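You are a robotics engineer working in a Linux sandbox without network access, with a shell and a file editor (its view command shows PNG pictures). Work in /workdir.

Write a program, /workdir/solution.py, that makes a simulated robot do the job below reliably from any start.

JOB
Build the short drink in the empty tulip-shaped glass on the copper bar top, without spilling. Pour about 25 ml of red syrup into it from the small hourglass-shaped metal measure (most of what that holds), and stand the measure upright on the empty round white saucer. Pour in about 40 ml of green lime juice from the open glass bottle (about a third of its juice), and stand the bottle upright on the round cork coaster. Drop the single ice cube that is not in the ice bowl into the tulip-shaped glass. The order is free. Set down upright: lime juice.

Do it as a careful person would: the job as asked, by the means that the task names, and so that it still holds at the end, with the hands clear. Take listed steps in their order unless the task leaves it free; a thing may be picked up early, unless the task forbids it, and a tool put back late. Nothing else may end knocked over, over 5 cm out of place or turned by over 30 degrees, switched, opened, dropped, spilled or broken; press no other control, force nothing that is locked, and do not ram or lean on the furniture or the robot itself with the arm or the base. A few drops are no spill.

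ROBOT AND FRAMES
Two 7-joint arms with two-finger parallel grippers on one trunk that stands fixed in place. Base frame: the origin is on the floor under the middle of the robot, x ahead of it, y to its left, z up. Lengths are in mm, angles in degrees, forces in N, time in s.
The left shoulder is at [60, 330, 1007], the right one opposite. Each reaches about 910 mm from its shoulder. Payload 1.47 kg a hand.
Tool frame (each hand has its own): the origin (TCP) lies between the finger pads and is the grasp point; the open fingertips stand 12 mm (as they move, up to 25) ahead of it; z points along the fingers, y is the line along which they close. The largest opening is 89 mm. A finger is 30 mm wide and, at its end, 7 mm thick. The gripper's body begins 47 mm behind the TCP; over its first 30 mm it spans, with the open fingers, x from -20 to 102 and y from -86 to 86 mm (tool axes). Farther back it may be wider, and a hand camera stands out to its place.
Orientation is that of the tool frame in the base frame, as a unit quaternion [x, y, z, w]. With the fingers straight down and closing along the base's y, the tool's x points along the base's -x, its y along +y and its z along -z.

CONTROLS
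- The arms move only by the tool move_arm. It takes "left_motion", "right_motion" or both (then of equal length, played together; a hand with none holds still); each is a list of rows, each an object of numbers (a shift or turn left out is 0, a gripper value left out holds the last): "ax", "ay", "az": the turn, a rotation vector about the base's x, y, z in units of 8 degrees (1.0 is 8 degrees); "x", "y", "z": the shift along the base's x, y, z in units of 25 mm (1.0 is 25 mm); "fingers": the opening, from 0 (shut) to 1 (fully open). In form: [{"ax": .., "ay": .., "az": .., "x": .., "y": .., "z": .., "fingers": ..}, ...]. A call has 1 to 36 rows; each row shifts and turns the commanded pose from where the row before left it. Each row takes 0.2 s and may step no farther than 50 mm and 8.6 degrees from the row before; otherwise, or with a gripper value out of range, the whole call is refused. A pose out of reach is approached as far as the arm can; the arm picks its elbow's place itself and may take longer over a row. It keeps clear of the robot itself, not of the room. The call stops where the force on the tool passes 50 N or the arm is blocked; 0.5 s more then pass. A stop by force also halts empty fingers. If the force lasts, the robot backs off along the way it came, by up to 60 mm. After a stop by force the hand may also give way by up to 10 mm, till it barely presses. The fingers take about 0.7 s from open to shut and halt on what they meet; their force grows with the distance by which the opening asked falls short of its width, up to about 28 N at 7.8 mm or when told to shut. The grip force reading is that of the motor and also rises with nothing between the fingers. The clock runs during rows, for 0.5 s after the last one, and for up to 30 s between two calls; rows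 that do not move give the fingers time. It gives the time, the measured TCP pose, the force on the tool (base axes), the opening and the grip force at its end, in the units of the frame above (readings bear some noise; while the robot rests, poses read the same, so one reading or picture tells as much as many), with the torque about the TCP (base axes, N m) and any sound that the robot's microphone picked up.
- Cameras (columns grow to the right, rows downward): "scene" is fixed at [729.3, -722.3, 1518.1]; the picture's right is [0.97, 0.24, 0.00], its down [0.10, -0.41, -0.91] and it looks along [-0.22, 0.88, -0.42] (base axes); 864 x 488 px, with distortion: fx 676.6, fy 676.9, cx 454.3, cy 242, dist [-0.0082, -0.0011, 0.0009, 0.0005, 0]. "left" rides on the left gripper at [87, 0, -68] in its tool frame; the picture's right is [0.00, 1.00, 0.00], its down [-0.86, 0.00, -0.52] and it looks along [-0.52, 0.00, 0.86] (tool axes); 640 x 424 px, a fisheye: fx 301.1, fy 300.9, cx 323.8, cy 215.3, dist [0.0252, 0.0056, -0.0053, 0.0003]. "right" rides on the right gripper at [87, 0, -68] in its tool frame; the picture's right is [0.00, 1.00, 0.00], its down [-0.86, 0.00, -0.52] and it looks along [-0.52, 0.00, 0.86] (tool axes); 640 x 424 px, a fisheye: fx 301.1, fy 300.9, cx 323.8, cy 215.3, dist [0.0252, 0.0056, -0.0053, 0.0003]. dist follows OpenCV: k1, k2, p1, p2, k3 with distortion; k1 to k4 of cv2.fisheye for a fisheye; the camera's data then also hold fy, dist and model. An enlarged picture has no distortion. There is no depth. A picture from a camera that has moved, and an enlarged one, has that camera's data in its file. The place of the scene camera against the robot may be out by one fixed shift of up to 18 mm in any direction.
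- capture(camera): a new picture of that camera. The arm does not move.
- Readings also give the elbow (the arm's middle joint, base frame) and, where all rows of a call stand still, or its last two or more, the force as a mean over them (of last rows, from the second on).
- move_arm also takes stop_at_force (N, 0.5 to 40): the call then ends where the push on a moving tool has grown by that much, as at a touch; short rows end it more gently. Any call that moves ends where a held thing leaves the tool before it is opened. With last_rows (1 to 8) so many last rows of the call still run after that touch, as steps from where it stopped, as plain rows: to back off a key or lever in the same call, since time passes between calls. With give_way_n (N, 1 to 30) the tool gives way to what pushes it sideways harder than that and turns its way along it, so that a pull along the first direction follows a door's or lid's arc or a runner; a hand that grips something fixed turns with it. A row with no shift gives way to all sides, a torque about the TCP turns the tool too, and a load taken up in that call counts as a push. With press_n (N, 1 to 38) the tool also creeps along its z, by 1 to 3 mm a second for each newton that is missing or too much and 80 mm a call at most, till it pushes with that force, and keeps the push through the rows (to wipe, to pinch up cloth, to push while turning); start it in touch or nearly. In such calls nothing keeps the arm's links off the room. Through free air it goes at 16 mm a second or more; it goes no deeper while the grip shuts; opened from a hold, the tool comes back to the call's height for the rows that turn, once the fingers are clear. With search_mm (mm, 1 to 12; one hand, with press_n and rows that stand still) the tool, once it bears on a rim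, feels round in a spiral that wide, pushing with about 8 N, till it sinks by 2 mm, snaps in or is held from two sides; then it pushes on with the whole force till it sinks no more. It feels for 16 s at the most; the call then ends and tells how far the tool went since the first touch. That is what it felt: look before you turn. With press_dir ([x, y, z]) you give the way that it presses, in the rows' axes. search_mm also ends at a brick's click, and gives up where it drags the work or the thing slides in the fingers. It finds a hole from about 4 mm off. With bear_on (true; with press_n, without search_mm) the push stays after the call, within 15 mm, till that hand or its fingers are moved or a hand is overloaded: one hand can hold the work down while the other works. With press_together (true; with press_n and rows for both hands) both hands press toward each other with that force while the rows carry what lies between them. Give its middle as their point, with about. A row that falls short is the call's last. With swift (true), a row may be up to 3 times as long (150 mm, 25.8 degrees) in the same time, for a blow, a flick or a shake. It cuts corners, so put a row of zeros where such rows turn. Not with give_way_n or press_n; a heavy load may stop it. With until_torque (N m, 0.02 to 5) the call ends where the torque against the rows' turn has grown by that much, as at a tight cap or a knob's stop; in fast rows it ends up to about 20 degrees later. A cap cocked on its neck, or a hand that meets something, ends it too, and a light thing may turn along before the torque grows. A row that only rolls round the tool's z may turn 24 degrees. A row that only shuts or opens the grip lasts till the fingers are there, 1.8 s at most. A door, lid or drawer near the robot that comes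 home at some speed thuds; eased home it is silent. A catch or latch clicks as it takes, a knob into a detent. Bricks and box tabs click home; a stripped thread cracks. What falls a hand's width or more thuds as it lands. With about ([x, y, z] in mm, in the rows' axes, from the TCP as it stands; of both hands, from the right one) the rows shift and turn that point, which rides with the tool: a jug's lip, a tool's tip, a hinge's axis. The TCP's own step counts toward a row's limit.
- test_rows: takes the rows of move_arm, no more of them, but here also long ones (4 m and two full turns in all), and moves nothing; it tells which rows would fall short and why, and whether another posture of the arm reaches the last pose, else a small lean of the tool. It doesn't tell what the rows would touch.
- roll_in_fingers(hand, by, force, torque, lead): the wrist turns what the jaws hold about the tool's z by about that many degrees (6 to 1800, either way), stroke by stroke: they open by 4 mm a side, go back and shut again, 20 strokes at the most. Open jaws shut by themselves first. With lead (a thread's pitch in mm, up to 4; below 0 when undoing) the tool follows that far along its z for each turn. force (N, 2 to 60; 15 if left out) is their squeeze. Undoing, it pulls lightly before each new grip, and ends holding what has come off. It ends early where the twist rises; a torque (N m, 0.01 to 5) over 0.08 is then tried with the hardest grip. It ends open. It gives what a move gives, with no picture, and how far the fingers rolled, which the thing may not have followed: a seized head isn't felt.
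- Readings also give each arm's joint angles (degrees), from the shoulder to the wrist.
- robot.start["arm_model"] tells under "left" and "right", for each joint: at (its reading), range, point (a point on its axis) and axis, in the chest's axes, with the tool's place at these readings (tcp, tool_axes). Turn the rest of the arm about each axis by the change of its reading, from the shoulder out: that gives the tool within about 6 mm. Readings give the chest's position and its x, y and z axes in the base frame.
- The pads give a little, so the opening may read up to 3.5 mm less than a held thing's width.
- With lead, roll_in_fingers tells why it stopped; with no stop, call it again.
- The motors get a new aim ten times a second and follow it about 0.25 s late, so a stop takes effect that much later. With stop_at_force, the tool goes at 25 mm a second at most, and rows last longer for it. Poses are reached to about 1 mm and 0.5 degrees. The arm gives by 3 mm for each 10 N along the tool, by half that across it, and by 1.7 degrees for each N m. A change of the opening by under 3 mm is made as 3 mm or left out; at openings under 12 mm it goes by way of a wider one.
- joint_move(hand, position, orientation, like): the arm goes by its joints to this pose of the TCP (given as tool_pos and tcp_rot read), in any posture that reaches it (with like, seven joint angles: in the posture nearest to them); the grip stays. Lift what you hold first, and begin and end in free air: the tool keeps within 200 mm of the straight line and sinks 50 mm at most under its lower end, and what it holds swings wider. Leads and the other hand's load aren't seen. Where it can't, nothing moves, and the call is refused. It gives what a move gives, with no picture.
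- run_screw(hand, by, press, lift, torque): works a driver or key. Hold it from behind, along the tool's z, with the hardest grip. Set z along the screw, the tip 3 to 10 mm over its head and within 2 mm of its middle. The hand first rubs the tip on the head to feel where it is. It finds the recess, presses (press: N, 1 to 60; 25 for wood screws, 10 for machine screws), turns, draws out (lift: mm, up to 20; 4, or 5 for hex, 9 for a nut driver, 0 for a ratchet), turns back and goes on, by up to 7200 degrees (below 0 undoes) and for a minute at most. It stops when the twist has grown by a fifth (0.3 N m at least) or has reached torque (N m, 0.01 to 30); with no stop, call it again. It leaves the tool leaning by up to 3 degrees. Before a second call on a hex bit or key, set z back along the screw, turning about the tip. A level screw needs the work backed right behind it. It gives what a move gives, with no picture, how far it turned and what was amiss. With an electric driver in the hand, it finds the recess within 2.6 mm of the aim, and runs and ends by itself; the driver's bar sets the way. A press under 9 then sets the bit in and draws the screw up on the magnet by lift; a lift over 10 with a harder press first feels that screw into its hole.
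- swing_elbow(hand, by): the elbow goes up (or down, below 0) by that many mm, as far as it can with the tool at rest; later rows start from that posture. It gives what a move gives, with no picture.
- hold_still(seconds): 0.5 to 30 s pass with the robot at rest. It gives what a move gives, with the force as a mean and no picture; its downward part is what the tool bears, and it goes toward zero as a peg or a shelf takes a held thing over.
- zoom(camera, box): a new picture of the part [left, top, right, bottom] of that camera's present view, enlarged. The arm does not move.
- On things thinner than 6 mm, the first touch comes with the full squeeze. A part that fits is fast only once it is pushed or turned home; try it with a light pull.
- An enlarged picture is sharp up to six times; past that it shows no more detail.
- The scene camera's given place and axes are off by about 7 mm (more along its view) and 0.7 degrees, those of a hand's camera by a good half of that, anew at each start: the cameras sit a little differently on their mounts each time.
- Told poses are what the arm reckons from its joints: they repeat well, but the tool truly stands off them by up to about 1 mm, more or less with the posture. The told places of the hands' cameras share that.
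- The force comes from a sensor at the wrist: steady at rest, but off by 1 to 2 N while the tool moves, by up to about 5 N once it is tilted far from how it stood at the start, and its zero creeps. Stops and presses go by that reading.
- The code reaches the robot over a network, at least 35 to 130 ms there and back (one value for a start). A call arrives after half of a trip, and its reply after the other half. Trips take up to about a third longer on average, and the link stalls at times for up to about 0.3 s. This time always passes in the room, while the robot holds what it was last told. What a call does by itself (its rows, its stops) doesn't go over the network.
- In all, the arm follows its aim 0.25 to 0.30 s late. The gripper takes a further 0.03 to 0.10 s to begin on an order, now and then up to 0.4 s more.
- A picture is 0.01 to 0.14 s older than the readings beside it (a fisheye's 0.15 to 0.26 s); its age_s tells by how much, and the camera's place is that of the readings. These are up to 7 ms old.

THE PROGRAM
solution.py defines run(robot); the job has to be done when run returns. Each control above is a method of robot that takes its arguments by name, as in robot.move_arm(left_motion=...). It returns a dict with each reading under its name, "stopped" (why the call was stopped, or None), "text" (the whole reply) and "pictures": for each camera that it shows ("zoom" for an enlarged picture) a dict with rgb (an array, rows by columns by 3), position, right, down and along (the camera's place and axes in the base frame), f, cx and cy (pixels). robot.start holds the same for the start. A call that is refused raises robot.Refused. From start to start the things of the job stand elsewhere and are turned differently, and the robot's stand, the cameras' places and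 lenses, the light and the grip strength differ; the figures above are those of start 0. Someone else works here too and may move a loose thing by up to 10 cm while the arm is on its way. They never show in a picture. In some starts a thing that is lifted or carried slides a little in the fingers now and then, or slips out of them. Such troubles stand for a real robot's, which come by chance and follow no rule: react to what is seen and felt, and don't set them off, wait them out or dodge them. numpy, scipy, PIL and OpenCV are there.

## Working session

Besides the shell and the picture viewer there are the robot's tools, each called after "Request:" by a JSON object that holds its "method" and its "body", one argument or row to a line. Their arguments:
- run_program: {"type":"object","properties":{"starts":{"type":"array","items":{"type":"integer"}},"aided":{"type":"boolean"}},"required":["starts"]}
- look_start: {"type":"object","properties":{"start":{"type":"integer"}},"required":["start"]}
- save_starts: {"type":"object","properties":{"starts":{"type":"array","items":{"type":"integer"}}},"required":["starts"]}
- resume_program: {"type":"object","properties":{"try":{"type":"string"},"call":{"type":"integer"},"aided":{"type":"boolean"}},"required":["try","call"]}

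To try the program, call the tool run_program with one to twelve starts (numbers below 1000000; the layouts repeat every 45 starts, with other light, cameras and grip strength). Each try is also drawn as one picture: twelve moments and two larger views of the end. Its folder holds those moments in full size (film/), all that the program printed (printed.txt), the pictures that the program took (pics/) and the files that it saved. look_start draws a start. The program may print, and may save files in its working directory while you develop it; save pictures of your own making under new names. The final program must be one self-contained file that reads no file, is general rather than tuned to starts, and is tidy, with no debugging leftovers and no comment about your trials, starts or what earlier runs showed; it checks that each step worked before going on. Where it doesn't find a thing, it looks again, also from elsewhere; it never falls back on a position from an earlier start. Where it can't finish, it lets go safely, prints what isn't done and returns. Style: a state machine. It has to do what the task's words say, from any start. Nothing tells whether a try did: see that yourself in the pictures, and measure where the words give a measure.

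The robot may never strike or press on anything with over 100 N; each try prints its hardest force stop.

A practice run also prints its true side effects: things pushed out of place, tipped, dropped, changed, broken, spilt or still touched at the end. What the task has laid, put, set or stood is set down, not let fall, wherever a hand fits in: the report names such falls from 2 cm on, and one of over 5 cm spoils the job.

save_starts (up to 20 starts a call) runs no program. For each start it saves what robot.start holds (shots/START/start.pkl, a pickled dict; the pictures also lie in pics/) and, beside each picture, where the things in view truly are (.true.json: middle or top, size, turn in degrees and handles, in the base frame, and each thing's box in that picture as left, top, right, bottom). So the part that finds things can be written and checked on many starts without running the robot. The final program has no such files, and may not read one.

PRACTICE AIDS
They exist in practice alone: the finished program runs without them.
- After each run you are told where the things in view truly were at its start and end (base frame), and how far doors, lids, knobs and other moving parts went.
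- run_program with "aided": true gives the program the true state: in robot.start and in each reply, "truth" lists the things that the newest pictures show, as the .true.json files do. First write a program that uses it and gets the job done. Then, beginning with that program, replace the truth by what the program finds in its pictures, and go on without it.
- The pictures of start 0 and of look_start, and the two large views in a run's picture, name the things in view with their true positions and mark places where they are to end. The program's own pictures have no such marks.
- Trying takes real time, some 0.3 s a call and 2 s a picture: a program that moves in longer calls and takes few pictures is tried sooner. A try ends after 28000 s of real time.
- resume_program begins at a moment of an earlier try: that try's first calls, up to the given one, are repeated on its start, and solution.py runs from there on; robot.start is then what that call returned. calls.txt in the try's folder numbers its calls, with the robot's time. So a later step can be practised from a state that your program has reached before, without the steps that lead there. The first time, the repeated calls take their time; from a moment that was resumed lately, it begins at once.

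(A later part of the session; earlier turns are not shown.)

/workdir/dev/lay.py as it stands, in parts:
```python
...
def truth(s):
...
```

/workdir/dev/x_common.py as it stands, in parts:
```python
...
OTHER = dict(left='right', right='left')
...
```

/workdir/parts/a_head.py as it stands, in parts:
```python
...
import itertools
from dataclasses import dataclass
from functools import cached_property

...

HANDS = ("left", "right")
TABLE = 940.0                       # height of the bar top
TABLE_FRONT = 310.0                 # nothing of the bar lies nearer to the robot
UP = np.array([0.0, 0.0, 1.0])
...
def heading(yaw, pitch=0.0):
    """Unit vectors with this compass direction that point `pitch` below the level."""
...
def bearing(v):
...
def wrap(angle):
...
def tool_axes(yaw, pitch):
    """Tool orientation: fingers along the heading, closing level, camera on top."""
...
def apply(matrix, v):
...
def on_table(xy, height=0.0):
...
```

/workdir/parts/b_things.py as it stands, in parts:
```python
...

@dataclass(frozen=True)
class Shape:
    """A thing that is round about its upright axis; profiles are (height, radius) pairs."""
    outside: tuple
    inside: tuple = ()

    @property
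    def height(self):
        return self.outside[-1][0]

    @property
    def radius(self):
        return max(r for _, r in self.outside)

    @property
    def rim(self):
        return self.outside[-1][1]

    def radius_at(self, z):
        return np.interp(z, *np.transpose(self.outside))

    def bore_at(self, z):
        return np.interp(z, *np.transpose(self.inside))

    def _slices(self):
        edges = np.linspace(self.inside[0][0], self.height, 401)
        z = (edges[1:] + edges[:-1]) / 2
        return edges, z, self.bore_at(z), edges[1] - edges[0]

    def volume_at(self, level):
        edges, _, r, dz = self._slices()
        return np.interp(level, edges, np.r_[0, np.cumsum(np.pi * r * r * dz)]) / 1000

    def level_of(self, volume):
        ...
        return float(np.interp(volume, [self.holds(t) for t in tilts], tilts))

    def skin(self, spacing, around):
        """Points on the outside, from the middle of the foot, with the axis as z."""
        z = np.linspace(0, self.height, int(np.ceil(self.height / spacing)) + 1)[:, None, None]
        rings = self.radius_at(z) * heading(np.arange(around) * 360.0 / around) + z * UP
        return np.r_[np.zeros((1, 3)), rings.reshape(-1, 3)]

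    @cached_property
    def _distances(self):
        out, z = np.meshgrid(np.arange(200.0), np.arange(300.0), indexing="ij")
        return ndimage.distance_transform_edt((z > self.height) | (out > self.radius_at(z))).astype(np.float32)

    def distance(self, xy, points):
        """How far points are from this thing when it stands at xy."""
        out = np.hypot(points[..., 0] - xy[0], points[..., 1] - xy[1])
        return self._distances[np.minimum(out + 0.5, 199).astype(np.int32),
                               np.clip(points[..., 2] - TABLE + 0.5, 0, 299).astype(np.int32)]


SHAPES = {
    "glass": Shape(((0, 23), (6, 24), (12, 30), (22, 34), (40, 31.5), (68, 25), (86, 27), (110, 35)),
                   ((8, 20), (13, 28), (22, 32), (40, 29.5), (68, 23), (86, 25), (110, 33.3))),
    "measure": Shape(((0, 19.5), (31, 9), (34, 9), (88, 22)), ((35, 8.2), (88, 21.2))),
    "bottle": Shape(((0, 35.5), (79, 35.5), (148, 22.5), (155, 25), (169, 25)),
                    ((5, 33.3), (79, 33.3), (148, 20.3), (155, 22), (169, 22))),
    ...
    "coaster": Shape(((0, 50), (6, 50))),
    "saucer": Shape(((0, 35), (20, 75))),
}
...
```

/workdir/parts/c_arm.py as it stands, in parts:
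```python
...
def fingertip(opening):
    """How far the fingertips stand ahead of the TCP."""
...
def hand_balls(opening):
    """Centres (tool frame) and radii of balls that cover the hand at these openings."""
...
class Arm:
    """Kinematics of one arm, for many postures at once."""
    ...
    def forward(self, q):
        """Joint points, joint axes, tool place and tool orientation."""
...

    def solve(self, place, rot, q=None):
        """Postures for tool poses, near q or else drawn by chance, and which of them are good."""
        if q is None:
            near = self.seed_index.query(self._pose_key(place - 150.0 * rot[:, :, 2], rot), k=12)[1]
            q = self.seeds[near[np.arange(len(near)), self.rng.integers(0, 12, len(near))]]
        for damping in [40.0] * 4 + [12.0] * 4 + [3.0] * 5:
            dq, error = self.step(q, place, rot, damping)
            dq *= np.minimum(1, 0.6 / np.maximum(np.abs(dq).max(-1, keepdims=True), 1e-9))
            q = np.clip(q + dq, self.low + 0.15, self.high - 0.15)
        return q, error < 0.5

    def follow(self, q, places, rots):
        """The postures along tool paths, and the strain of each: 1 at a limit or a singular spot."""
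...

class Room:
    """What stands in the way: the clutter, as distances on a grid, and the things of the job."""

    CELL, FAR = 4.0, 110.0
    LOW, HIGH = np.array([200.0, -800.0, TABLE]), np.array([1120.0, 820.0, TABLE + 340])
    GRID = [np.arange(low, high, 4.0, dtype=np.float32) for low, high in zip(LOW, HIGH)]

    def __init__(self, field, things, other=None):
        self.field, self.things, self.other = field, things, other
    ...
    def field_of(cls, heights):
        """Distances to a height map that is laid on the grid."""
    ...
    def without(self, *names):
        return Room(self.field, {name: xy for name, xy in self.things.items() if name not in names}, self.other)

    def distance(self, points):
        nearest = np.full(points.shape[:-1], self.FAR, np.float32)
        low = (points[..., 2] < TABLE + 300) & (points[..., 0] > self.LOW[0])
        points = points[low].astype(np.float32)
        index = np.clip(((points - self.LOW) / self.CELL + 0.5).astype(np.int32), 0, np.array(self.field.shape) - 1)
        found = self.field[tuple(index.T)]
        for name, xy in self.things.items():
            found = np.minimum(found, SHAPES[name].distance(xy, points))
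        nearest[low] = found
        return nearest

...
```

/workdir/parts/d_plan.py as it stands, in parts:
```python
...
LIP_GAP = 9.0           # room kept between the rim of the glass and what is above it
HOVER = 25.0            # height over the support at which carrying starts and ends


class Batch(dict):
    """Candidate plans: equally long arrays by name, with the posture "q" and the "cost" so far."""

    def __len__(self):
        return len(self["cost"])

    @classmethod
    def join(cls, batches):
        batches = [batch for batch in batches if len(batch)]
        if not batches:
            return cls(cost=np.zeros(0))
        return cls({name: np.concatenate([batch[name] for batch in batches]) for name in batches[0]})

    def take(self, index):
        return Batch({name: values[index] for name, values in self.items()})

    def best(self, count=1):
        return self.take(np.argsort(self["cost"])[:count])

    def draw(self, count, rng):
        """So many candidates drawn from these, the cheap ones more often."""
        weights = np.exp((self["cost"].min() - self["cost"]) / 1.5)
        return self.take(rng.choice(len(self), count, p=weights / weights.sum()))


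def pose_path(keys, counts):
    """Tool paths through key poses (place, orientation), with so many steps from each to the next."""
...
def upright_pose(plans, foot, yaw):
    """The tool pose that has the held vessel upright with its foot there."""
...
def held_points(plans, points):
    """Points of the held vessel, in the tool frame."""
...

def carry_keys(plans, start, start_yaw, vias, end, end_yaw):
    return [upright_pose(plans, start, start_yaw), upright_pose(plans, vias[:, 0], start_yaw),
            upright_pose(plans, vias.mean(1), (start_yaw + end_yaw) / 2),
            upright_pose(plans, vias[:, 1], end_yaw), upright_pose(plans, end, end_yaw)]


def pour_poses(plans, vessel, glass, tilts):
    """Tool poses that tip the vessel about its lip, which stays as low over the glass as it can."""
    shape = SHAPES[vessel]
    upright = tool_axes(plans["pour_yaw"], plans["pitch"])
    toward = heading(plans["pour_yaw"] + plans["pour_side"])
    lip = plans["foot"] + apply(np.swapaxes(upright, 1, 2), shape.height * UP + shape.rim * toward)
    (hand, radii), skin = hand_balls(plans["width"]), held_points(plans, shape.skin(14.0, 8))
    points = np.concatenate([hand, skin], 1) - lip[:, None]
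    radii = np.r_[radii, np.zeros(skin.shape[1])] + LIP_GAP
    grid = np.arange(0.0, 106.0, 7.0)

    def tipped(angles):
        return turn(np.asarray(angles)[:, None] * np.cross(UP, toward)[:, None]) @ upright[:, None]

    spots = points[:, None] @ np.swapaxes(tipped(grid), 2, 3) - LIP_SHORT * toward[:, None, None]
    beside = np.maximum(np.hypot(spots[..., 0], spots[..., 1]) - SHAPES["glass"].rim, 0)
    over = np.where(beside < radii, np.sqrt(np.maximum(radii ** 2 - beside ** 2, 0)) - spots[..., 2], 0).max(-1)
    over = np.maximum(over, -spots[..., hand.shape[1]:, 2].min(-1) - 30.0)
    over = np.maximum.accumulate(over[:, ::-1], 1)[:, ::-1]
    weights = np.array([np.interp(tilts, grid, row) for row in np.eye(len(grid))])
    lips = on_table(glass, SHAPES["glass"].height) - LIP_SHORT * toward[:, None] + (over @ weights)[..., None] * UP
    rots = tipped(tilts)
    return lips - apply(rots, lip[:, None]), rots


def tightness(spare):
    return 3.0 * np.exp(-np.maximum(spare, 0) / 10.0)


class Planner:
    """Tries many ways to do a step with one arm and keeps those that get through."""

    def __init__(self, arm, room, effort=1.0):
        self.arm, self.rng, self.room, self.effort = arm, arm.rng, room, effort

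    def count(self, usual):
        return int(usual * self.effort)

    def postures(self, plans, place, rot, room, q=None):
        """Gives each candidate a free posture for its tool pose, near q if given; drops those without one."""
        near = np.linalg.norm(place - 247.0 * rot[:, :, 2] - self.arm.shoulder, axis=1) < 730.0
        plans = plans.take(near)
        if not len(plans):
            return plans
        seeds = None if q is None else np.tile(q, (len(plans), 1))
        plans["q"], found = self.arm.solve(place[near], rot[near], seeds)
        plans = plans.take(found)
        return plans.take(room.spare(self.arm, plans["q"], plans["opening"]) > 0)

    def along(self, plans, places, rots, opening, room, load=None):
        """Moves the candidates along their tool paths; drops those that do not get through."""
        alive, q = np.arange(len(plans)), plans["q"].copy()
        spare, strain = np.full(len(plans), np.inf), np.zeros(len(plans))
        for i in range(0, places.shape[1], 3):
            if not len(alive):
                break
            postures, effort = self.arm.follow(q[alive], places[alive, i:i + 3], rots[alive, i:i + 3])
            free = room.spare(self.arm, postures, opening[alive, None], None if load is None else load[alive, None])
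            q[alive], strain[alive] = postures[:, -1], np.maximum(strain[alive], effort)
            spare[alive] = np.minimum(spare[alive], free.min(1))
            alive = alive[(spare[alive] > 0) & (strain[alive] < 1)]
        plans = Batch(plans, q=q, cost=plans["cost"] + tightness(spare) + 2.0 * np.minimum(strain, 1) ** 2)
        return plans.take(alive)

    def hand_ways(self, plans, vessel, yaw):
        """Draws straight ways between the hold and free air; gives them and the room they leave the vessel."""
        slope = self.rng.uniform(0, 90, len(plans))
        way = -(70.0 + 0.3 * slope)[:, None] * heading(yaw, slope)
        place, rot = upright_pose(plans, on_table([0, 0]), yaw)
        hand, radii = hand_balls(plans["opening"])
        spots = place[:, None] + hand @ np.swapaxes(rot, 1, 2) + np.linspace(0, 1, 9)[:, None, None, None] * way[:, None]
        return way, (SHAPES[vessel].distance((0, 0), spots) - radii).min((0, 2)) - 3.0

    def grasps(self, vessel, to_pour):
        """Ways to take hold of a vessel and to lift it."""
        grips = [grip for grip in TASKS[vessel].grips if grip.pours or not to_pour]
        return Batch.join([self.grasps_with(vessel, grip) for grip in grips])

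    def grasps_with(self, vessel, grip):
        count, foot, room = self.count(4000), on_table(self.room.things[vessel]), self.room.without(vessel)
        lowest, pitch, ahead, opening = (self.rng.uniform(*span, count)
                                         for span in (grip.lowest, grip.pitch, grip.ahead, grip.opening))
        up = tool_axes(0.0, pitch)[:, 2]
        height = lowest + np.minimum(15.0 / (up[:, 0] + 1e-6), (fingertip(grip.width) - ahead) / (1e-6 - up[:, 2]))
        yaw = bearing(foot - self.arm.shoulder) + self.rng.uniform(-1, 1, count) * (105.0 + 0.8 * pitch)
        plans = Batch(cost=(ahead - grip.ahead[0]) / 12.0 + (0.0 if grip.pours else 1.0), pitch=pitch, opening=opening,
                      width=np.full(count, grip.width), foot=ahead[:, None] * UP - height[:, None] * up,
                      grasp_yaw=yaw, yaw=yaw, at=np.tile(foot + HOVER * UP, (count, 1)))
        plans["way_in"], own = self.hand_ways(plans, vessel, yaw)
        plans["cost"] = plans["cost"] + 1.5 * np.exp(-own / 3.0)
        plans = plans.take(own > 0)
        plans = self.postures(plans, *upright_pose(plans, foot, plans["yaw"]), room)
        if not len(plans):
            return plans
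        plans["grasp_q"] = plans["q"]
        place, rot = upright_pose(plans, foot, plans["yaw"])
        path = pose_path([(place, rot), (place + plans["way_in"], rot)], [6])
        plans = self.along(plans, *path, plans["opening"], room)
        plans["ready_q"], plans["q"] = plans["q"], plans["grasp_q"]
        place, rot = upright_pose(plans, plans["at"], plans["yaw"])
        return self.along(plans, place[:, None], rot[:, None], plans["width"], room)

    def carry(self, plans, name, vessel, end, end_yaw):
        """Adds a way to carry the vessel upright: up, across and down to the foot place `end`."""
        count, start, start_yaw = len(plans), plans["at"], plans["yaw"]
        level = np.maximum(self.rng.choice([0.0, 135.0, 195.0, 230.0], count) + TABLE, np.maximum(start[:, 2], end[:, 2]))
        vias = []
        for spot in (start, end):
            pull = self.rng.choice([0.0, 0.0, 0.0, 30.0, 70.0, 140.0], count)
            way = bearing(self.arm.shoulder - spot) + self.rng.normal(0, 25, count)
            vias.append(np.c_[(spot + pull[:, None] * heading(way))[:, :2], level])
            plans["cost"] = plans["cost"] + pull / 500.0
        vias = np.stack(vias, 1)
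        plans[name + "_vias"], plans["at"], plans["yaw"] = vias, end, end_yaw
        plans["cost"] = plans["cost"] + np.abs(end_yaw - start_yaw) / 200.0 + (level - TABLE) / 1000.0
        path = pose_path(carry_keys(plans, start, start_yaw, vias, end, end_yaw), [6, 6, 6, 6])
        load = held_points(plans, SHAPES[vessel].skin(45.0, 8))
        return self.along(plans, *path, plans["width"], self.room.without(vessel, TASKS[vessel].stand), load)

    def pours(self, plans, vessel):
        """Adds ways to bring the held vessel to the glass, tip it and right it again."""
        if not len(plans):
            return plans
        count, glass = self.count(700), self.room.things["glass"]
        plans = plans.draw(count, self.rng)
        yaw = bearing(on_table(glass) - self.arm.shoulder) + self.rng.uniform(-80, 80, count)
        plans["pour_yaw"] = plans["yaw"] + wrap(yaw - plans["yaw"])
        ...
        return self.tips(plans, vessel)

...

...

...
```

View /workdir/view/a.png

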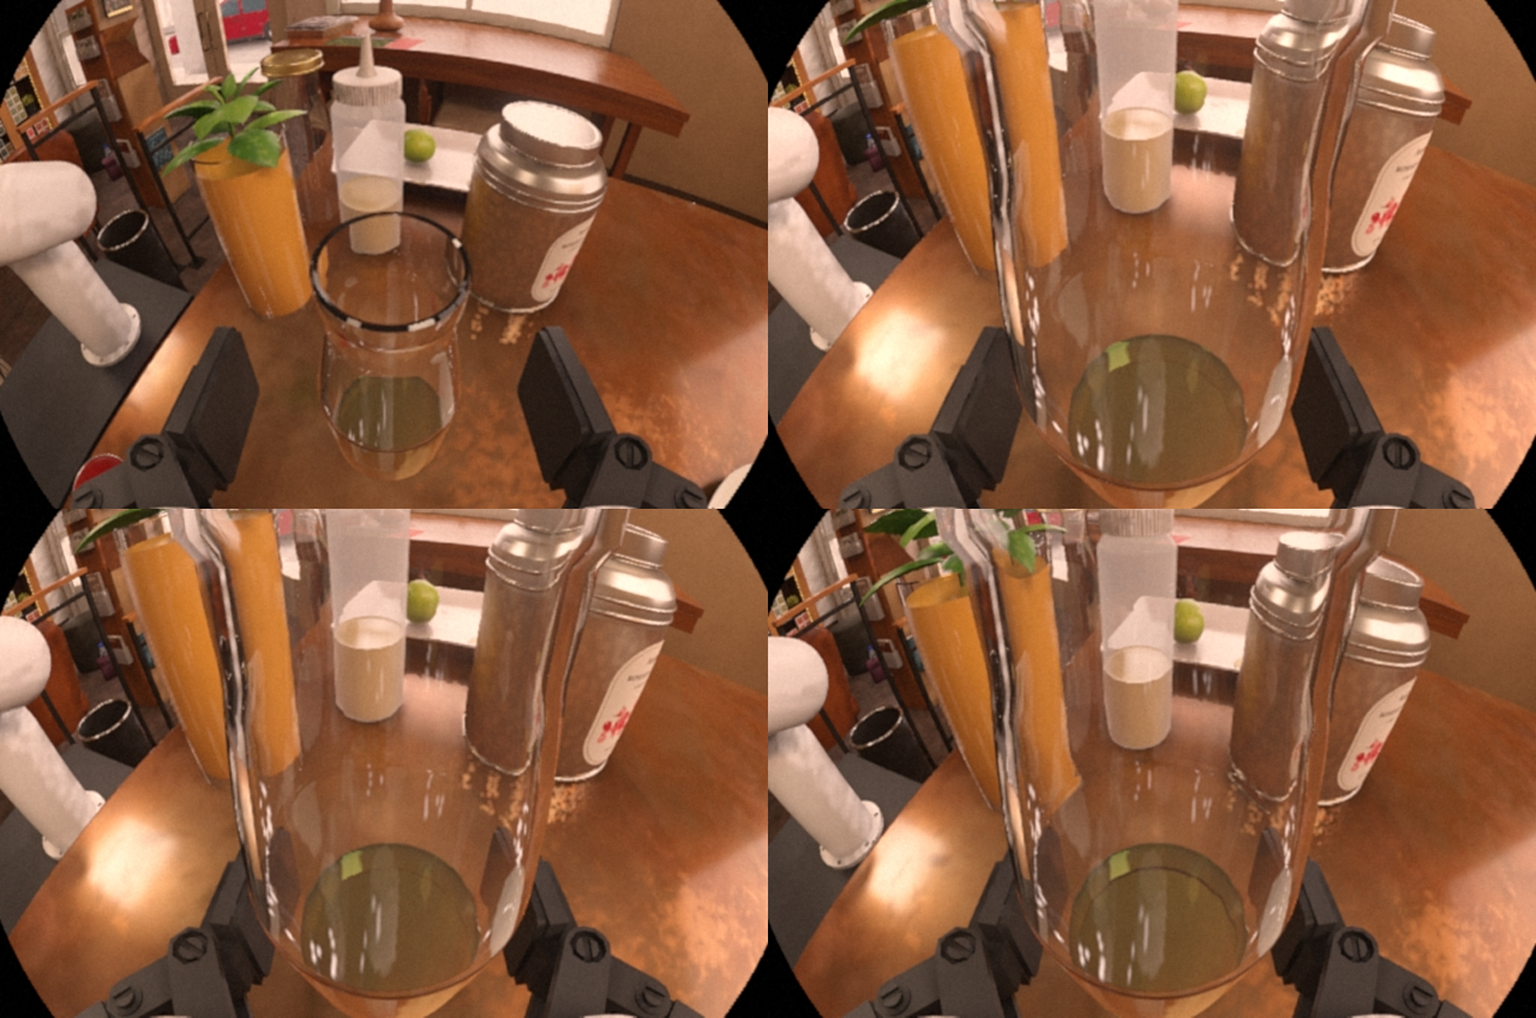

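```bash
cd /workdir; python3 - <<'EOF'
s=open('parts/a_head.py').read()
s=s.replace("from dataclasses import dataclass\n","from dataclasses import dataclass, replace\n")
s=s.replace('HANDS = ("left", "right")\n','HANDS = ("left", "right")\nOTHER = dict(zip(HANDS, HANDS[::-1]))\n')
open('parts/a_head.py','w').write(s)

s=open('parts/b_things.py').read()
a=s.index("    @cached_property\n    def _distances"); b=s.index("SHAPES = {")
s=s[:a]+'''    @cached_property
    def _distances(self):
        out, z = np.meshgrid(np.arange(200.0), np.arange(300.0), indexing="ij")
        free = (z > self.height) | (out > self.radius_at(z))
        cavity = (z > self.inside[0][0]) & (out < self.bore_at(z) - 0.5) if self.inside else False
        return [ndimage.distance_transform_edt(mask).astype(np.float32) for mask in (free, free | cavity)]

    def distance(self, foot, points, hollow=False):
        """How far points are from this thing, as a solid or as a vessel, with its foot at that place."""
        out = np.hypot(points[..., 0] - foot[0], points[..., 1] - foot[1])
        return self._distances[hollow][np.minimum(out + 0.5, 199).astype(np.int32),
                                       np.clip(points[..., 2] - foot[2] + 0.5, 0, 299).astype(np.int32)]


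'''+s[b:]
s=s.replace('"saucer": Shape(((0, 35), (20, 75))),','"saucer": Shape(((0, 35), (20, 75)), ((9, 31), (20, 72))),')
a=s.index("@dataclass(frozen=True)\nclass Grip")
s=s[:a]+'''@dataclass(frozen=True)
class Grip:
    """A way to hold a thing. Pairs are ranges that the planner draws from."""
    lowest: tuple       # height on the thing of the lower edge of the pads
    pitch: tuple        # how far the fingers point below the level
    ahead: tuple        # how far the thing's axis lies ahead of the TCP
    opening: tuple      # of the fingers on their way in
    width: float        # of the thing between the pads
    suits: bool         # whether the thing's task can be done in this hold, or it can only be moved


@dataclass(frozen=True)
class Task:
    """What is poured from a thing, and where the thing goes afterwards."""
    amount: float
    most_tilt: float
    stand: str
    stand_heights: tuple    # range for the height of its foot, over that of the stand, when it is let go
    stand_slack: float      # how far from the middle of the stand it may be put
    grips: tuple


TASKS = {
    "cube": Task(0.0, 0.0, "glass", (88.0, 112.0), 0.0,
                 (Grip((8, 8), (45, 90), (10, 14), (46, 64), 26.0, True),)),
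    "measure": Task(25.0, 78.0, "saucer", (9.0, 9.0), 4.0,
                    (Grip((18.5, 18.5), (22, 40), (5, 12), (40, 66), 26.0, True),
                     Grip((66, 66), (5, 90), (4, 12), (58, 72), 44.0, False))),
    "bottle": Task(40.0, 90.0, "coaster", (6.0, 6.0), 8.0,
                   (Grip((38, 48), (9, 25), (4, 9), (89, 89), 71.0, True),
                    Grip((132, 132), (0, 90), (4, 11), (66, 80), 50.0, False))),
}
'''
open('parts/b_things.py','w').write(s)

s=open('parts/c_arm.py').read()
s=s.replace('''    def solve(self, place, rot, q=None):''','''    def swung(self, q, by):
        """The postures with the elbow swung a little, by so many degrees of joint travel, the tool at rest."""
        points, axes, tcp, _ = self.forward(q)
        jac = np.concatenate([np.cross(axes, tcp[..., None, :] - points), self.TURN_LENGTH * axes], -1)
        return q + np.radians(by) * np.linalg.svd(jac)[0][..., 6]

    def solve(self, place, rot, q=None):''')
a=s.index("class Room:"); b=s.index("    @classmethod\n    def field_of")
s=s[:a]+'''@dataclass(frozen=True)
class Room:
    """What stands in the way of an arm."""
    field: np.ndarray           # distances to the clutter, on a grid
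    things: dict                # the things of the job: where their feet are
    cube_yaw: float = 0.0
    other: np.ndarray = None    # the outline of the other arm

    CELL, FAR = 4.0, 110.0
    LOW, HIGH = np.array([200.0, -800.0, TABLE]), np.array([1120.0, 820.0, TABLE + 340])
    GRID = [np.arange(low, high, 4.0, dtype=np.float32) for low, high in zip(LOW, HIGH)]

'''+s[b:]
s=s.replace("return Room(self.field, {name: xy for name, xy in self.things.items() if name not in names}, self.other)","return replace(self, things={name: foot for name, foot in self.things.items() if name not in names})")
s=s.replace('''        for name, xy in self.things.items():
            found = np.minimum(found, SHAPES[name].distance(xy, points))''','''        for name, foot in self.things.items():
            found = np.minimum(found, SHAPES[name].distance(foot, points))''')
open('parts/c_arm.py','w').write(s)

s=open('parts/d_plan.py').read()
s=s.replace("lips = on_table(glass, SHAPES[\"glass\"].height) - ","lips = glass + SHAPES[\"glass\"].height * UP - ")
a=s.index("def carry_keys"); b=s.index("def pour_poses")
s=s[:a]+'''def carry_keys(plans, name):
    """Key poses of a carry: the start, over the start, half way, over the end, the end."""
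    feet, yaws = np.moveaxis(plans[name + "_feet"], 1, 0), plans[name + "_yaws"].T
    return [upright_pose(plans, foot, yaw) for foot, yaw in zip(feet, yaws)]


'''+s[b:]
a=s.index("class Planner:")
s=s[:a]+'''class Planner:
    """Tries many ways to do a step with one arm and keeps those that get through."""

    def __init__(self, arm, room, effort=1.0, hint=None):
        self.arm, self.rng, self.room, self.effort, self.hint = arm, arm.rng, room, effort, hint

    def count(self, usual):
        return int(usual * self.effort)

    def choose(self, plans, name, drawn, scatter=0.0):
        """Records drawn choices; a third of the candidates stay near the choice of an earlier plan."""
        if self.hint is not None and name in self.hint:
            near = len(drawn) // 3
            noise = self.rng.normal(0, 1, drawn[:near].shape).T * np.linspace(0, 1, near)
            drawn[:near] = self.hint[name][0] + noise.T * scatter
        plans[name] = drawn
        return drawn

    def postures(self, plans, place, rot, room, q=None):
        """Gives each candidate a free posture for its tool pose, near q if given; drops those without one."""
        near = np.linalg.norm(place - 247.0 * rot[:, :, 2] - self.arm.shoulder, axis=1) < 730.0
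        plans = plans.take(near)
        if not len(plans):
            return plans
        seeds = None if q is None else np.tile(q, (len(plans), 1))
        plans["q"], found = self.arm.solve(place[near], rot[near], seeds)
        plans = plans.take(found)
        return plans.take(room.spare(self.arm, plans["q"], plans["opening"]) > 0)

    def trace(self, q, places, rots, opening, room, load):
        """The postures at the ends of tool paths, and the cost of each path: infinite if it is barred."""
        alive, q = np.arange(len(q)), q.copy()
        spare, strain = np.full(len(q), np.inf), np.zeros(len(q))
        for i in range(0, places.shape[1], 3):
            if not len(alive):
                break
            postures, effort = self.arm.follow(q[alive], places[alive, i:i + 3], rots[alive, i:i + 3])
            free = room.spare(self.arm, postures, opening[alive, None], None if load is None else load[alive, None])
            q[alive], strain[alive] = postures[:, -1], np.maximum(strain[alive], effort)
            spare[alive] = np.minimum(spare[alive], free.min(1))
            alive = alive[(spare[alive] > 0) & (strain[alive] < 1)]
        cost = np.full(len(q), np.inf)
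        cost[alive] = 3.0 * np.exp(-spare[alive] / 10.0) + 2.0 * strain[alive] ** 2
        return q, cost

    def along(self, plans, places, rots, opening, room, load=None, keep=None):
        """Moves the candidates along their tool paths; drops those that do not get through.

        With `keep`, so many of the best are tried again with the elbow a little off to either side.
        """
        q, cost = self.trace(plans["q"], places, rots, opening, room, load)
        kept = np.argsort(plans["cost"] + cost)[:np.isfinite(cost).sum()][:keep]
        if keep and len(kept):
            for by in (-3.0, 3.0):
                twin, again = self.trace(self.arm.swung(plans["q"][kept], by), places[kept], rots[kept], opening[kept],
                                         room, None if load is None else load[kept])
                drift = np.linalg.norm(twin - q[kept], axis=1)
                cost[kept] += np.where(np.isfinite(again), 3.0 * np.clip(drift - 0.1, 0, 0.6), 2.5)
        return Batch(plans, q=q, cost=plans["cost"] + cost).take(kept)

    def hand_gaps(self, plans, name, opening, yaw, way):
        """The least room that the hand leaves a thing, whose foot is at the origin, along straight ways."""
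        place, rot = upright_pose(plans, np.zeros(3), yaw)
        hand, radii = hand_balls(opening)
        spots = place[:, None] + hand @ np.swapaxes(rot, 1, 2) + way[..., None, :]
        return (SHAPES[name].distance(np.zeros(3), spots, hollow=name == "glass") - radii).min((0, 2)) - 3.0

    def grasps(self, name, for_task):
        """Ways to take hold of a thing and to lift it."""
        return Batch.join([self.grasps_with(name, grip) for grip in TASKS[name].grips if grip.suits or not for_task])

    def grasps_with(self, name, grip):
        count, foot, room = self.count(4000), self.room.things[name], self.room.without(name)
        lowest, pitch, ahead, opening, slope = (self.rng.uniform(*span, count) for span in
                                                (grip.lowest, grip.pitch, grip.ahead, grip.opening, (0, 90)))
        up = tool_axes(0.0, pitch)[:, 2]
        height = lowest + np.minimum(15.0 / (up[:, 0] + 1e-6), (fingertip(grip.width) - ahead) / (1e-6 - up[:, 2]))
        yaw = bearing(foot - self.arm.shoulder) + self.rng.uniform(-1, 1, count) * (105.0 + 0.8 * pitch)
        if name == "cube":
            yaw = self.room.cube_yaw + 90.0 * np.round((yaw - self.room.cube_yaw) / 90.0)
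            slope = np.maximum(slope, 50.0)
        plans = Batch(cost=(ahead - grip.ahead[0]) / 12.0 + (0.0 if grip.suits else 1.0), pitch=pitch, opening=opening,
                      width=np.full(count, grip.width), foot=ahead[:, None] * UP - height[:, None] * up, grasp_yaw=yaw,
                      way_in=-(70.0 + 0.3 * slope)[:, None] * heading(yaw, slope))
        gap = self.hand_gaps(plans, name, opening, yaw, SHARES * plans["way_in"])
        plans["cost"] += 1.5 * np.exp(-gap / 3.0)
        plans = plans.take(gap > 0)
        plans = self.postures(plans, *upright_pose(plans, foot, plans["grasp_yaw"]), room)
        if not len(plans):
            return plans
        plans["grasp_q"] = plans["q"]
        place, rot = upright_pose(plans, foot, plans["grasp_yaw"])
        path = pose_path([(place, rot), (place + plans["way_in"], rot)], [6])
        plans = self.along(plans, *path, plans["opening"], room, keep=600)
        plans["ready_q"], plans["q"] = plans["q"], plans["grasp_q"]
        return self.lifts(plans, name)

    def approaches(self, plans, name, q):
        """Checks a planned grasp, and the lift after it, from the posture that the arm really has."""
        place, rot = upright_pose(plans, self.room.things[name], plans["grasp_yaw"])
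        path = pose_path([(place + plans["way_in"], rot), (place, rot)], [6])
        plans = Batch(plans, q=np.tile(q, (len(plans), 1)), cost=np.zeros(len(plans)))
        return self.lifts(self.along(plans, *path, plans["opening"], self.room.without(name)), name)

    def lifts(self, plans, name):
        plans["at"], plans["yaw"] = np.tile(self.room.things[name] + HOVER * UP, (len(plans), 1)), plans["grasp_yaw"]
        place, rot = upright_pose(plans, plans["at"], plans["yaw"])
        return self.along(plans, place[:, None], rot[:, None], plans["width"], self.room.without(name))

    def carry(self, plans, step, name, end, end_yaw):
        """Adds a way to carry the thing upright: up, across and down to the foot place `end`."""
        count, start, start_yaw = len(plans), plans["at"], plans["yaw"]
        level = self.choose(plans, step + "_level", self.rng.choice([0.0, 135.0, 195.0, 230.0], count), 15.0)
        pulls = self.choose(plans, step + "_pulls", self.rng.choice([0.0, 0.0, 0.0, 30.0, 70.0, 140.0], (count, 2)), 10.0)
        veers = self.choose(plans, step + "_veers", self.rng.normal(0, 25, (count, 2)), 8.0)
        ends = np.stack([start, end], 1)
        vias = ends + pulls[..., None] * heading(bearing(self.arm.shoulder - ends) + veers)
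        vias[..., 2] = np.maximum(level + TABLE, ends[..., 2].max(1))[:, None]
        plans[step + "_feet"] = np.stack([start, vias[:, 0], vias.mean(1), vias[:, 1], end], 1)
        plans[step + "_yaws"] = start_yaw[:, None] + (end_yaw - start_yaw)[:, None] * [0.0, 0.0, 0.5, 1.0, 1.0]
        plans["at"], plans["yaw"] = end, end_yaw
        plans["cost"] += np.abs(pulls).sum(1) / 500.0 + np.abs(end_yaw - start_yaw) / 200.0 + level / 1000.0
        load = held_points(plans, SHAPES[name].skin(30.0, 8))
        return self.along(plans, *pose_path(carry_keys(plans, step), [6, 9, 9, 6]), plans["width"],
                          self.room.without(name), load, keep=100)

    def pours(self, plans, name):
        """Adds ways to bring the held vessel to the glass, tip it and right it again."""
        if not len(plans):
            return plans
        count, glass = self.count(700), self.room.things["glass"]
        plans = plans.draw(count, self.rng)
        yaw = self.choose(plans, "pour_yaw", bearing(glass - self.arm.shoulder) + self.rng.uniform(-80, 80, count), 8.0)
        plans["pour_yaw"] = plans["yaw"] + wrap(yaw - plans["yaw"])
        self.choose(plans, "pour_side", self.rng.choice([-90.0, 90.0], count))
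        place, rot = pour_poses(plans, name, glass, [0.0])
        plans = self.carry(plans, "pour", name, place[:, 0] + apply(rot[:, 0], plans["foot"]), plans["pour_yaw"])
        return self.tips(plans, name)

    def tips(self, plans, name):
        if not len(plans):
            return plans
        plans["pour_q"] = plans["q"]
        path = pour_poses(plans, name, self.room.things["glass"], np.linspace(0, TASKS[name].most_tilt, 13)[1:])
        load = held_points(plans, SHAPES[name].skin(30.0, 8))
        plans = self.along(plans, *path, plans["width"], self.room.without(name, "glass"), load, keep=100)
        plans["q"] = plans["pour_q"]
        return plans

    def set_downs(self, plans, name, spot=None):
        """Adds ways to carry the thing to its stand, or else to a spot, and to draw the hand back there."""
        if not len(plans):
            return plans
        count, task = self.count(1500), TASKS[name]
        plans = plans.draw(count, self.rng)
        middle = self.room.things[task.stand] if spot is None else spot
        outward = bearing(middle - self.arm.shoulder)
        swing = self.rng.uniform(-1, 1, count) * self.rng.choice([12.0, 40.0, 110.0], count)
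        yaw = plans["yaw"] + wrap(self.choose(plans, "stand_yaw", outward + swing, 6.0) - plans["yaw"])
        slope = np.clip(self.choose(plans, "out_slope", self.rng.uniform(0, 90, count), 8.0), 0, 90)
        short = self.choose(plans, "short", self.rng.choice([0.0, task.stand_slack], count)) * (spot is None)
        height = self.rng.uniform(*task.stand_heights, count) * (spot is None)
        plans["stand_yaw"], plans["stand_at"] = yaw, middle - short[:, None] * heading(outward) + height[:, None] * UP
        if name == "cube" and spot is None:
            plans["way_out"], plans["release"] = np.tile(60.0 * UP, (count, 1)), plans["width"] + 8.0
            gap = self.hand_gaps(plans, task.stand, plans["release"], yaw, height[:, None] * UP + SHARES * plans["way_out"])
            plans["cost"] += (height - task.stand_heights[0]) / 8.0
        else:
            plans["way_out"], plans["release"] = -(70.0 + 0.3 * slope)[:, None] * heading(yaw, slope), plans["opening"]
            gap = self.hand_gaps(plans, name, plans["release"], yaw, SHARES * plans["way_out"])
        plans["cost"] += short / 5.0 + 1.5 * np.exp(-gap / 3.0)
        place, rot = upright_pose(plans, plans["stand_at"], yaw)
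        room = self.room.without(name, task.stand) if spot is None else self.room.without(name)
        hand, radii = hand_balls(plans["release"])
        fits = (room.distance(place[:, None] + hand @ np.swapaxes(rot, 1, 2)) - radii).min(1) > 4.0
        near = np.linalg.norm(place - 247.0 * rot[:, :, 2] - self.arm.shoulder, axis=1) < 724.0
        plans = plans.take((gap > 0) & fits & near)
        if not len(plans):
            return plans
        over = plans["stand_at"].copy()
        over[:, 2] = np.maximum(over[:, 2] + HOVER, middle[2] + SHAPES[task.stand].height * (spot is None) + 16.0)
        plans = self.carry(plans, "stand", name, over, plans["stand_yaw"])
        if not len(plans):
            return plans
        place, rot = upright_pose(plans, plans["stand_at"], plans["stand_yaw"])
        path = pose_path([(place + HOVER * UP, rot), (place, rot), (place + plans["way_out"], rot)], [2, 4])
        return self.along(plans, *path, plans["release"], room, keep=40)


def parking_spots(room, count):
    """Free spots on the bar top, well apart, where a thing can be stood for a while."""
    places = np.array(list(room.things.values()))
    low, high = places.min(0), places.max(0)
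    grid = on_table(np.stack(np.meshgrid(np.arange(low[0], min(high[0], 790.0), 10.0),
                                         np.arange(low[1] - 40.0, high[1] + 40.0, 10.0)), -1).reshape(-1, 2))
    fixed = room.without(*TASKS)
    free = np.min([fixed.distance(grid + height * UP) for height in (4.0, 18.0, 80.0)], 0)
    merit = np.minimum(fixed.distance(grid + 70.0 * UP), 105.0) - np.abs(grid[:, 0] - 560.0) / 10.0
    merit[free < 55.0] = -np.inf
    spots = []
    while len(spots) < count and np.isfinite(merit.max()):
        spots.append(grid[np.argmax(merit)])
        merit[np.linalg.norm(grid - spots[-1], axis=1) < 90.0] = -np.inf
    return spots


@dataclass
class Move:
    """One hold of a thing: taken up, perhaps poured from, and let go at its stand or at a spot."""
    name: str
    pours: bool
    spot: np.ndarray = None
    hand: str = None
    plan: Batch = None


def plan_moves(arms, room, parked, to_pour, to_stand, effort=1.0, budget=70):
    """The cheapest series of moves that does what is left (lazy best-first search); None if there is none."""
    spots, known, order = parking_spots(room, 6), {}, itertools.count()

    def work_out(move, places):
        options = []
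        for hand in HANDS:
            planner = Planner(arms[hand], replace(room, things=places, other=parked[OTHER[hand]]), effort)
            key = (hand, move.name, move.pours, *(tuple(foot) for foot in places.values()))
            if key not in known:
                known[key] = planner.grasps(move.name, move.pours)
                known[key] = planner.pours(known[key], move.name) if move.pours else known[key]
            plans = planner.set_downs(known[key], move.name, move.spot)
            if len(plans):
                options.append((plans["cost"].min(), hand, plans.best()))
        cost, move.hand, move.plan = min(options, default=(None, None, None))
        return cost

    def estimate(paid, pours, stands):
        return paid + 1.5 * (MOVE_COST * len(stands) + POUR_COST * len(pours))

    queue = [(0.0, next(order), 0.0, [], room.things, set(to_pour), set(to_stand))]
    while queue and budget > 0:
        _, _, paid, moves, places, pours, stands = heapq.heappop(queue)
        if moves and moves[-1].plan is None:
            move, budget = moves[-1], budget - 1
            cost = work_out(move, places)
            if cost is not None:
                places = {**places, move.name: move.plan["stand_at"][0]}
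                pours = pours - {move.name} if move.pours else pours
                stands = stands - {move.name} if move.spot is None else stands
                paid += cost + MOVE_COST - 4.0
                heapq.heappush(queue, (estimate(paid, pours, stands), next(order), paid, moves, places, pours, stands))
            continue
        if not stands:
            return moves
        for name in (name for name in TASKS if name in stands):
            held = sum(move.name == name for move in moves)
            others = [foot for other, foot in places.items() if other != name]
            free = [spot for spot in spots if held < 2 and np.linalg.norm(spot - others, axis=1).min() > 110.0]
            options = [(0.0, Move(name, name in pours))]
            for rank, spot in enumerate(free):
                options += [(MOVE_COST + rank + (not pour), Move(name, pour, spot)) for pour in {False, name in pours}]
            for extra, move in options:
                heapq.heappush(queue, (estimate(paid, pours, stands) + extra, next(order), paid,
                                       moves + [move], places, pours, stands))
    return None
'''
s=s.replace('''def tightness(spare):
    return 3.0 * np.exp(-np.maximum(spare, 0) / 10.0)


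''','')
s=s.replace('''HOVER = 25.0            # height over the support at which carrying starts and ends
''','''HOVER = 25.0            # height over the support at which carrying starts and ends
MOVE_COST, POUR_COST = 8.0, 2.0
SHARES = np.linspace(0, 1, 9)[:, None, None]
''')
open('parts/d_plan.py','w').write(s)
EOF
cat > dev/offplan.py <<'EOF'
import sys,time,pickle; sys.path.insert(0,'dev')
for f in ['a_head','b_things','c_arm','d_plan']: exec(open(f'parts/{f}.py').read())
from lay import truth
NAMES={'glass':'tulip glass','measure':'spirit measure','bottle':'lime juice bottle','cube':'ice cube','coaster':'coaster','saucer':'saucer'}
CLUT=[(438,390,33,156),(438,390,50,197),(489,486,29,165),(489,486,10,196),(525,-288,29,165),(525,-288,10,196),(406,516,36,172),(472,-182,42,70),(666,-156,51,154),(627,485,51,154),(515,-420,47,175),(450,-535,43,128),(665,-375,41,120),(418,-310,60,14),(531,643,100,50),(460,-660,50,250),(630,-635,35,156)]
def layout(s):
    L=truth(s); off=np.array([t for t in L if t['name']=='mint sprig'][0]['centre'][:2])-[438,390]
    at={k:on_table([t for t in L if t['name']==v][0]['centre'][:2]) for k,v in NAMES.items()}
    return at,[(np.array(c[:2])+off,c[2],c[3]) for c in CLUT],[t for t in L if t['name']=='ice cube'][0]['yaw']
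def heights(cl,m=3):
    H=np.zeros((len(Room.GRID[0]),len(Room.GRID[1])))
    for c,r,h in cl: H=np.maximum(H,h*(np.hypot(Room.GRID[0][:,None]-c[0],Room.GRID[1]-c[1])<r+m))
    return H
def show(mv): return ' | '.join(f"{m.name[0]}{m.hand[0].upper()}{'P' if m.pours else ''}>{'S' if m.spot is None else m.spot[:2].astype(int)} w{m.plan['width'][0]:.0f} p{m.plan['pitch'][0]:.0f} c{m.plan['cost'][0]:.1f}"+(f" h{m.plan['stand_at'][0,2]-TABLE:.0f}" if m.name=='cube' else '') for m in mv or [])
if __name__=='__main__':
  rng=np.random.default_rng(0)
  d=pickle.load(open(f'shots/0/start.pkl','rb'))
  arms={h:Arm(d['arm_model'][h],np.array(d['chest position']),rng) for h in HANDS}
  for s in map(int,sys.argv[1:]):
    at,cl,cy=layout(s); t0=time.time()
    room=Room(Room.field_of(heights(cl)),at,cy)
    mv=plan_moves(arms,room,dict(left=None,right=None),['measure','bottle'],TASKS)
    print(f'{s:2d}',show(mv),'%.0fs'%(time.time()-t0),flush=True)
EOF
export OMP_NUM_THREADS=1 OPENBLAS_NUM_THREADS=1; (python3 dev/offplan.py 0 1 2 3 4 5 > /tmp/p1.txt 2>&1 &  python3 dev/offplan.py 6 7 8 9 10 11 > /tmp/p2.txt 2>&1; wait); cat /tmp/p1.txt /tmp/p2.txt
```

```text
 0 mRP>S w26 p28 c6.3 | bLP>S w71 p19 c5.7 | cL>S w26 p88 c3.9 h108 21s
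 1 mLP>S w26 p24 c4.0 | bLP>S w71 p16 c3.7 | cR>S w26 p45 c3.2 h95 24s
 2 mLP>S w26 p30 c7.2 | bLP>S w71 p18 c5.7 | cR>S w26 p55 c3.3 h98 20s
 3 bLP>S w71 p16 c3.5 | mRP>[563  10] w26 p37 c3.6 | cR>S w26 p46 c3.0 h93 | mR>S w26 p27 c6.0 44s
 4 mLP>S w26 p37 c4.3 | bLP>S w71 p16 c3.9 | cR>S w26 p47 c3.4 h99 20s
 5 mRP>S w26 p27 c4.2 | bRP>S w71 p13 c4.4 | cR>S w26 p48 c3.7 h93 14s
 6 mLP>S w26 p37 c4.9 | bLP>S w71 p13 c3.6 | cL>S w26 p59 c3.2 h96 23s
 7 mLP>S w26 p35 c4.7 | bLP>S w71 p16 c3.9 | cL>S w26 p48 c3.2 h94 25s
 8 mLP>S w26 p36 c5.3 | bLP>S w71 p18 c4.0 | cR>S w26 p46 c3.6 h93 18s
 9 bLP>[557  90] w71 p20 c3.3 | mLP>S w26 p34 c5.3 | cL>S w26 p48 c3.1 h98 | bR>S w50 p19 c2.7 93s
10 mLP>S w26 p38 c4.1 | bLP>S w71 p15 c4.1 | cR>S w26 p48 c3.1 h96 19s
11 mLP>S w26 p32 c8.4 | bLP>S w71 p23 c5.8 | cR>S w26 p48 c3.1 h95 19s
```

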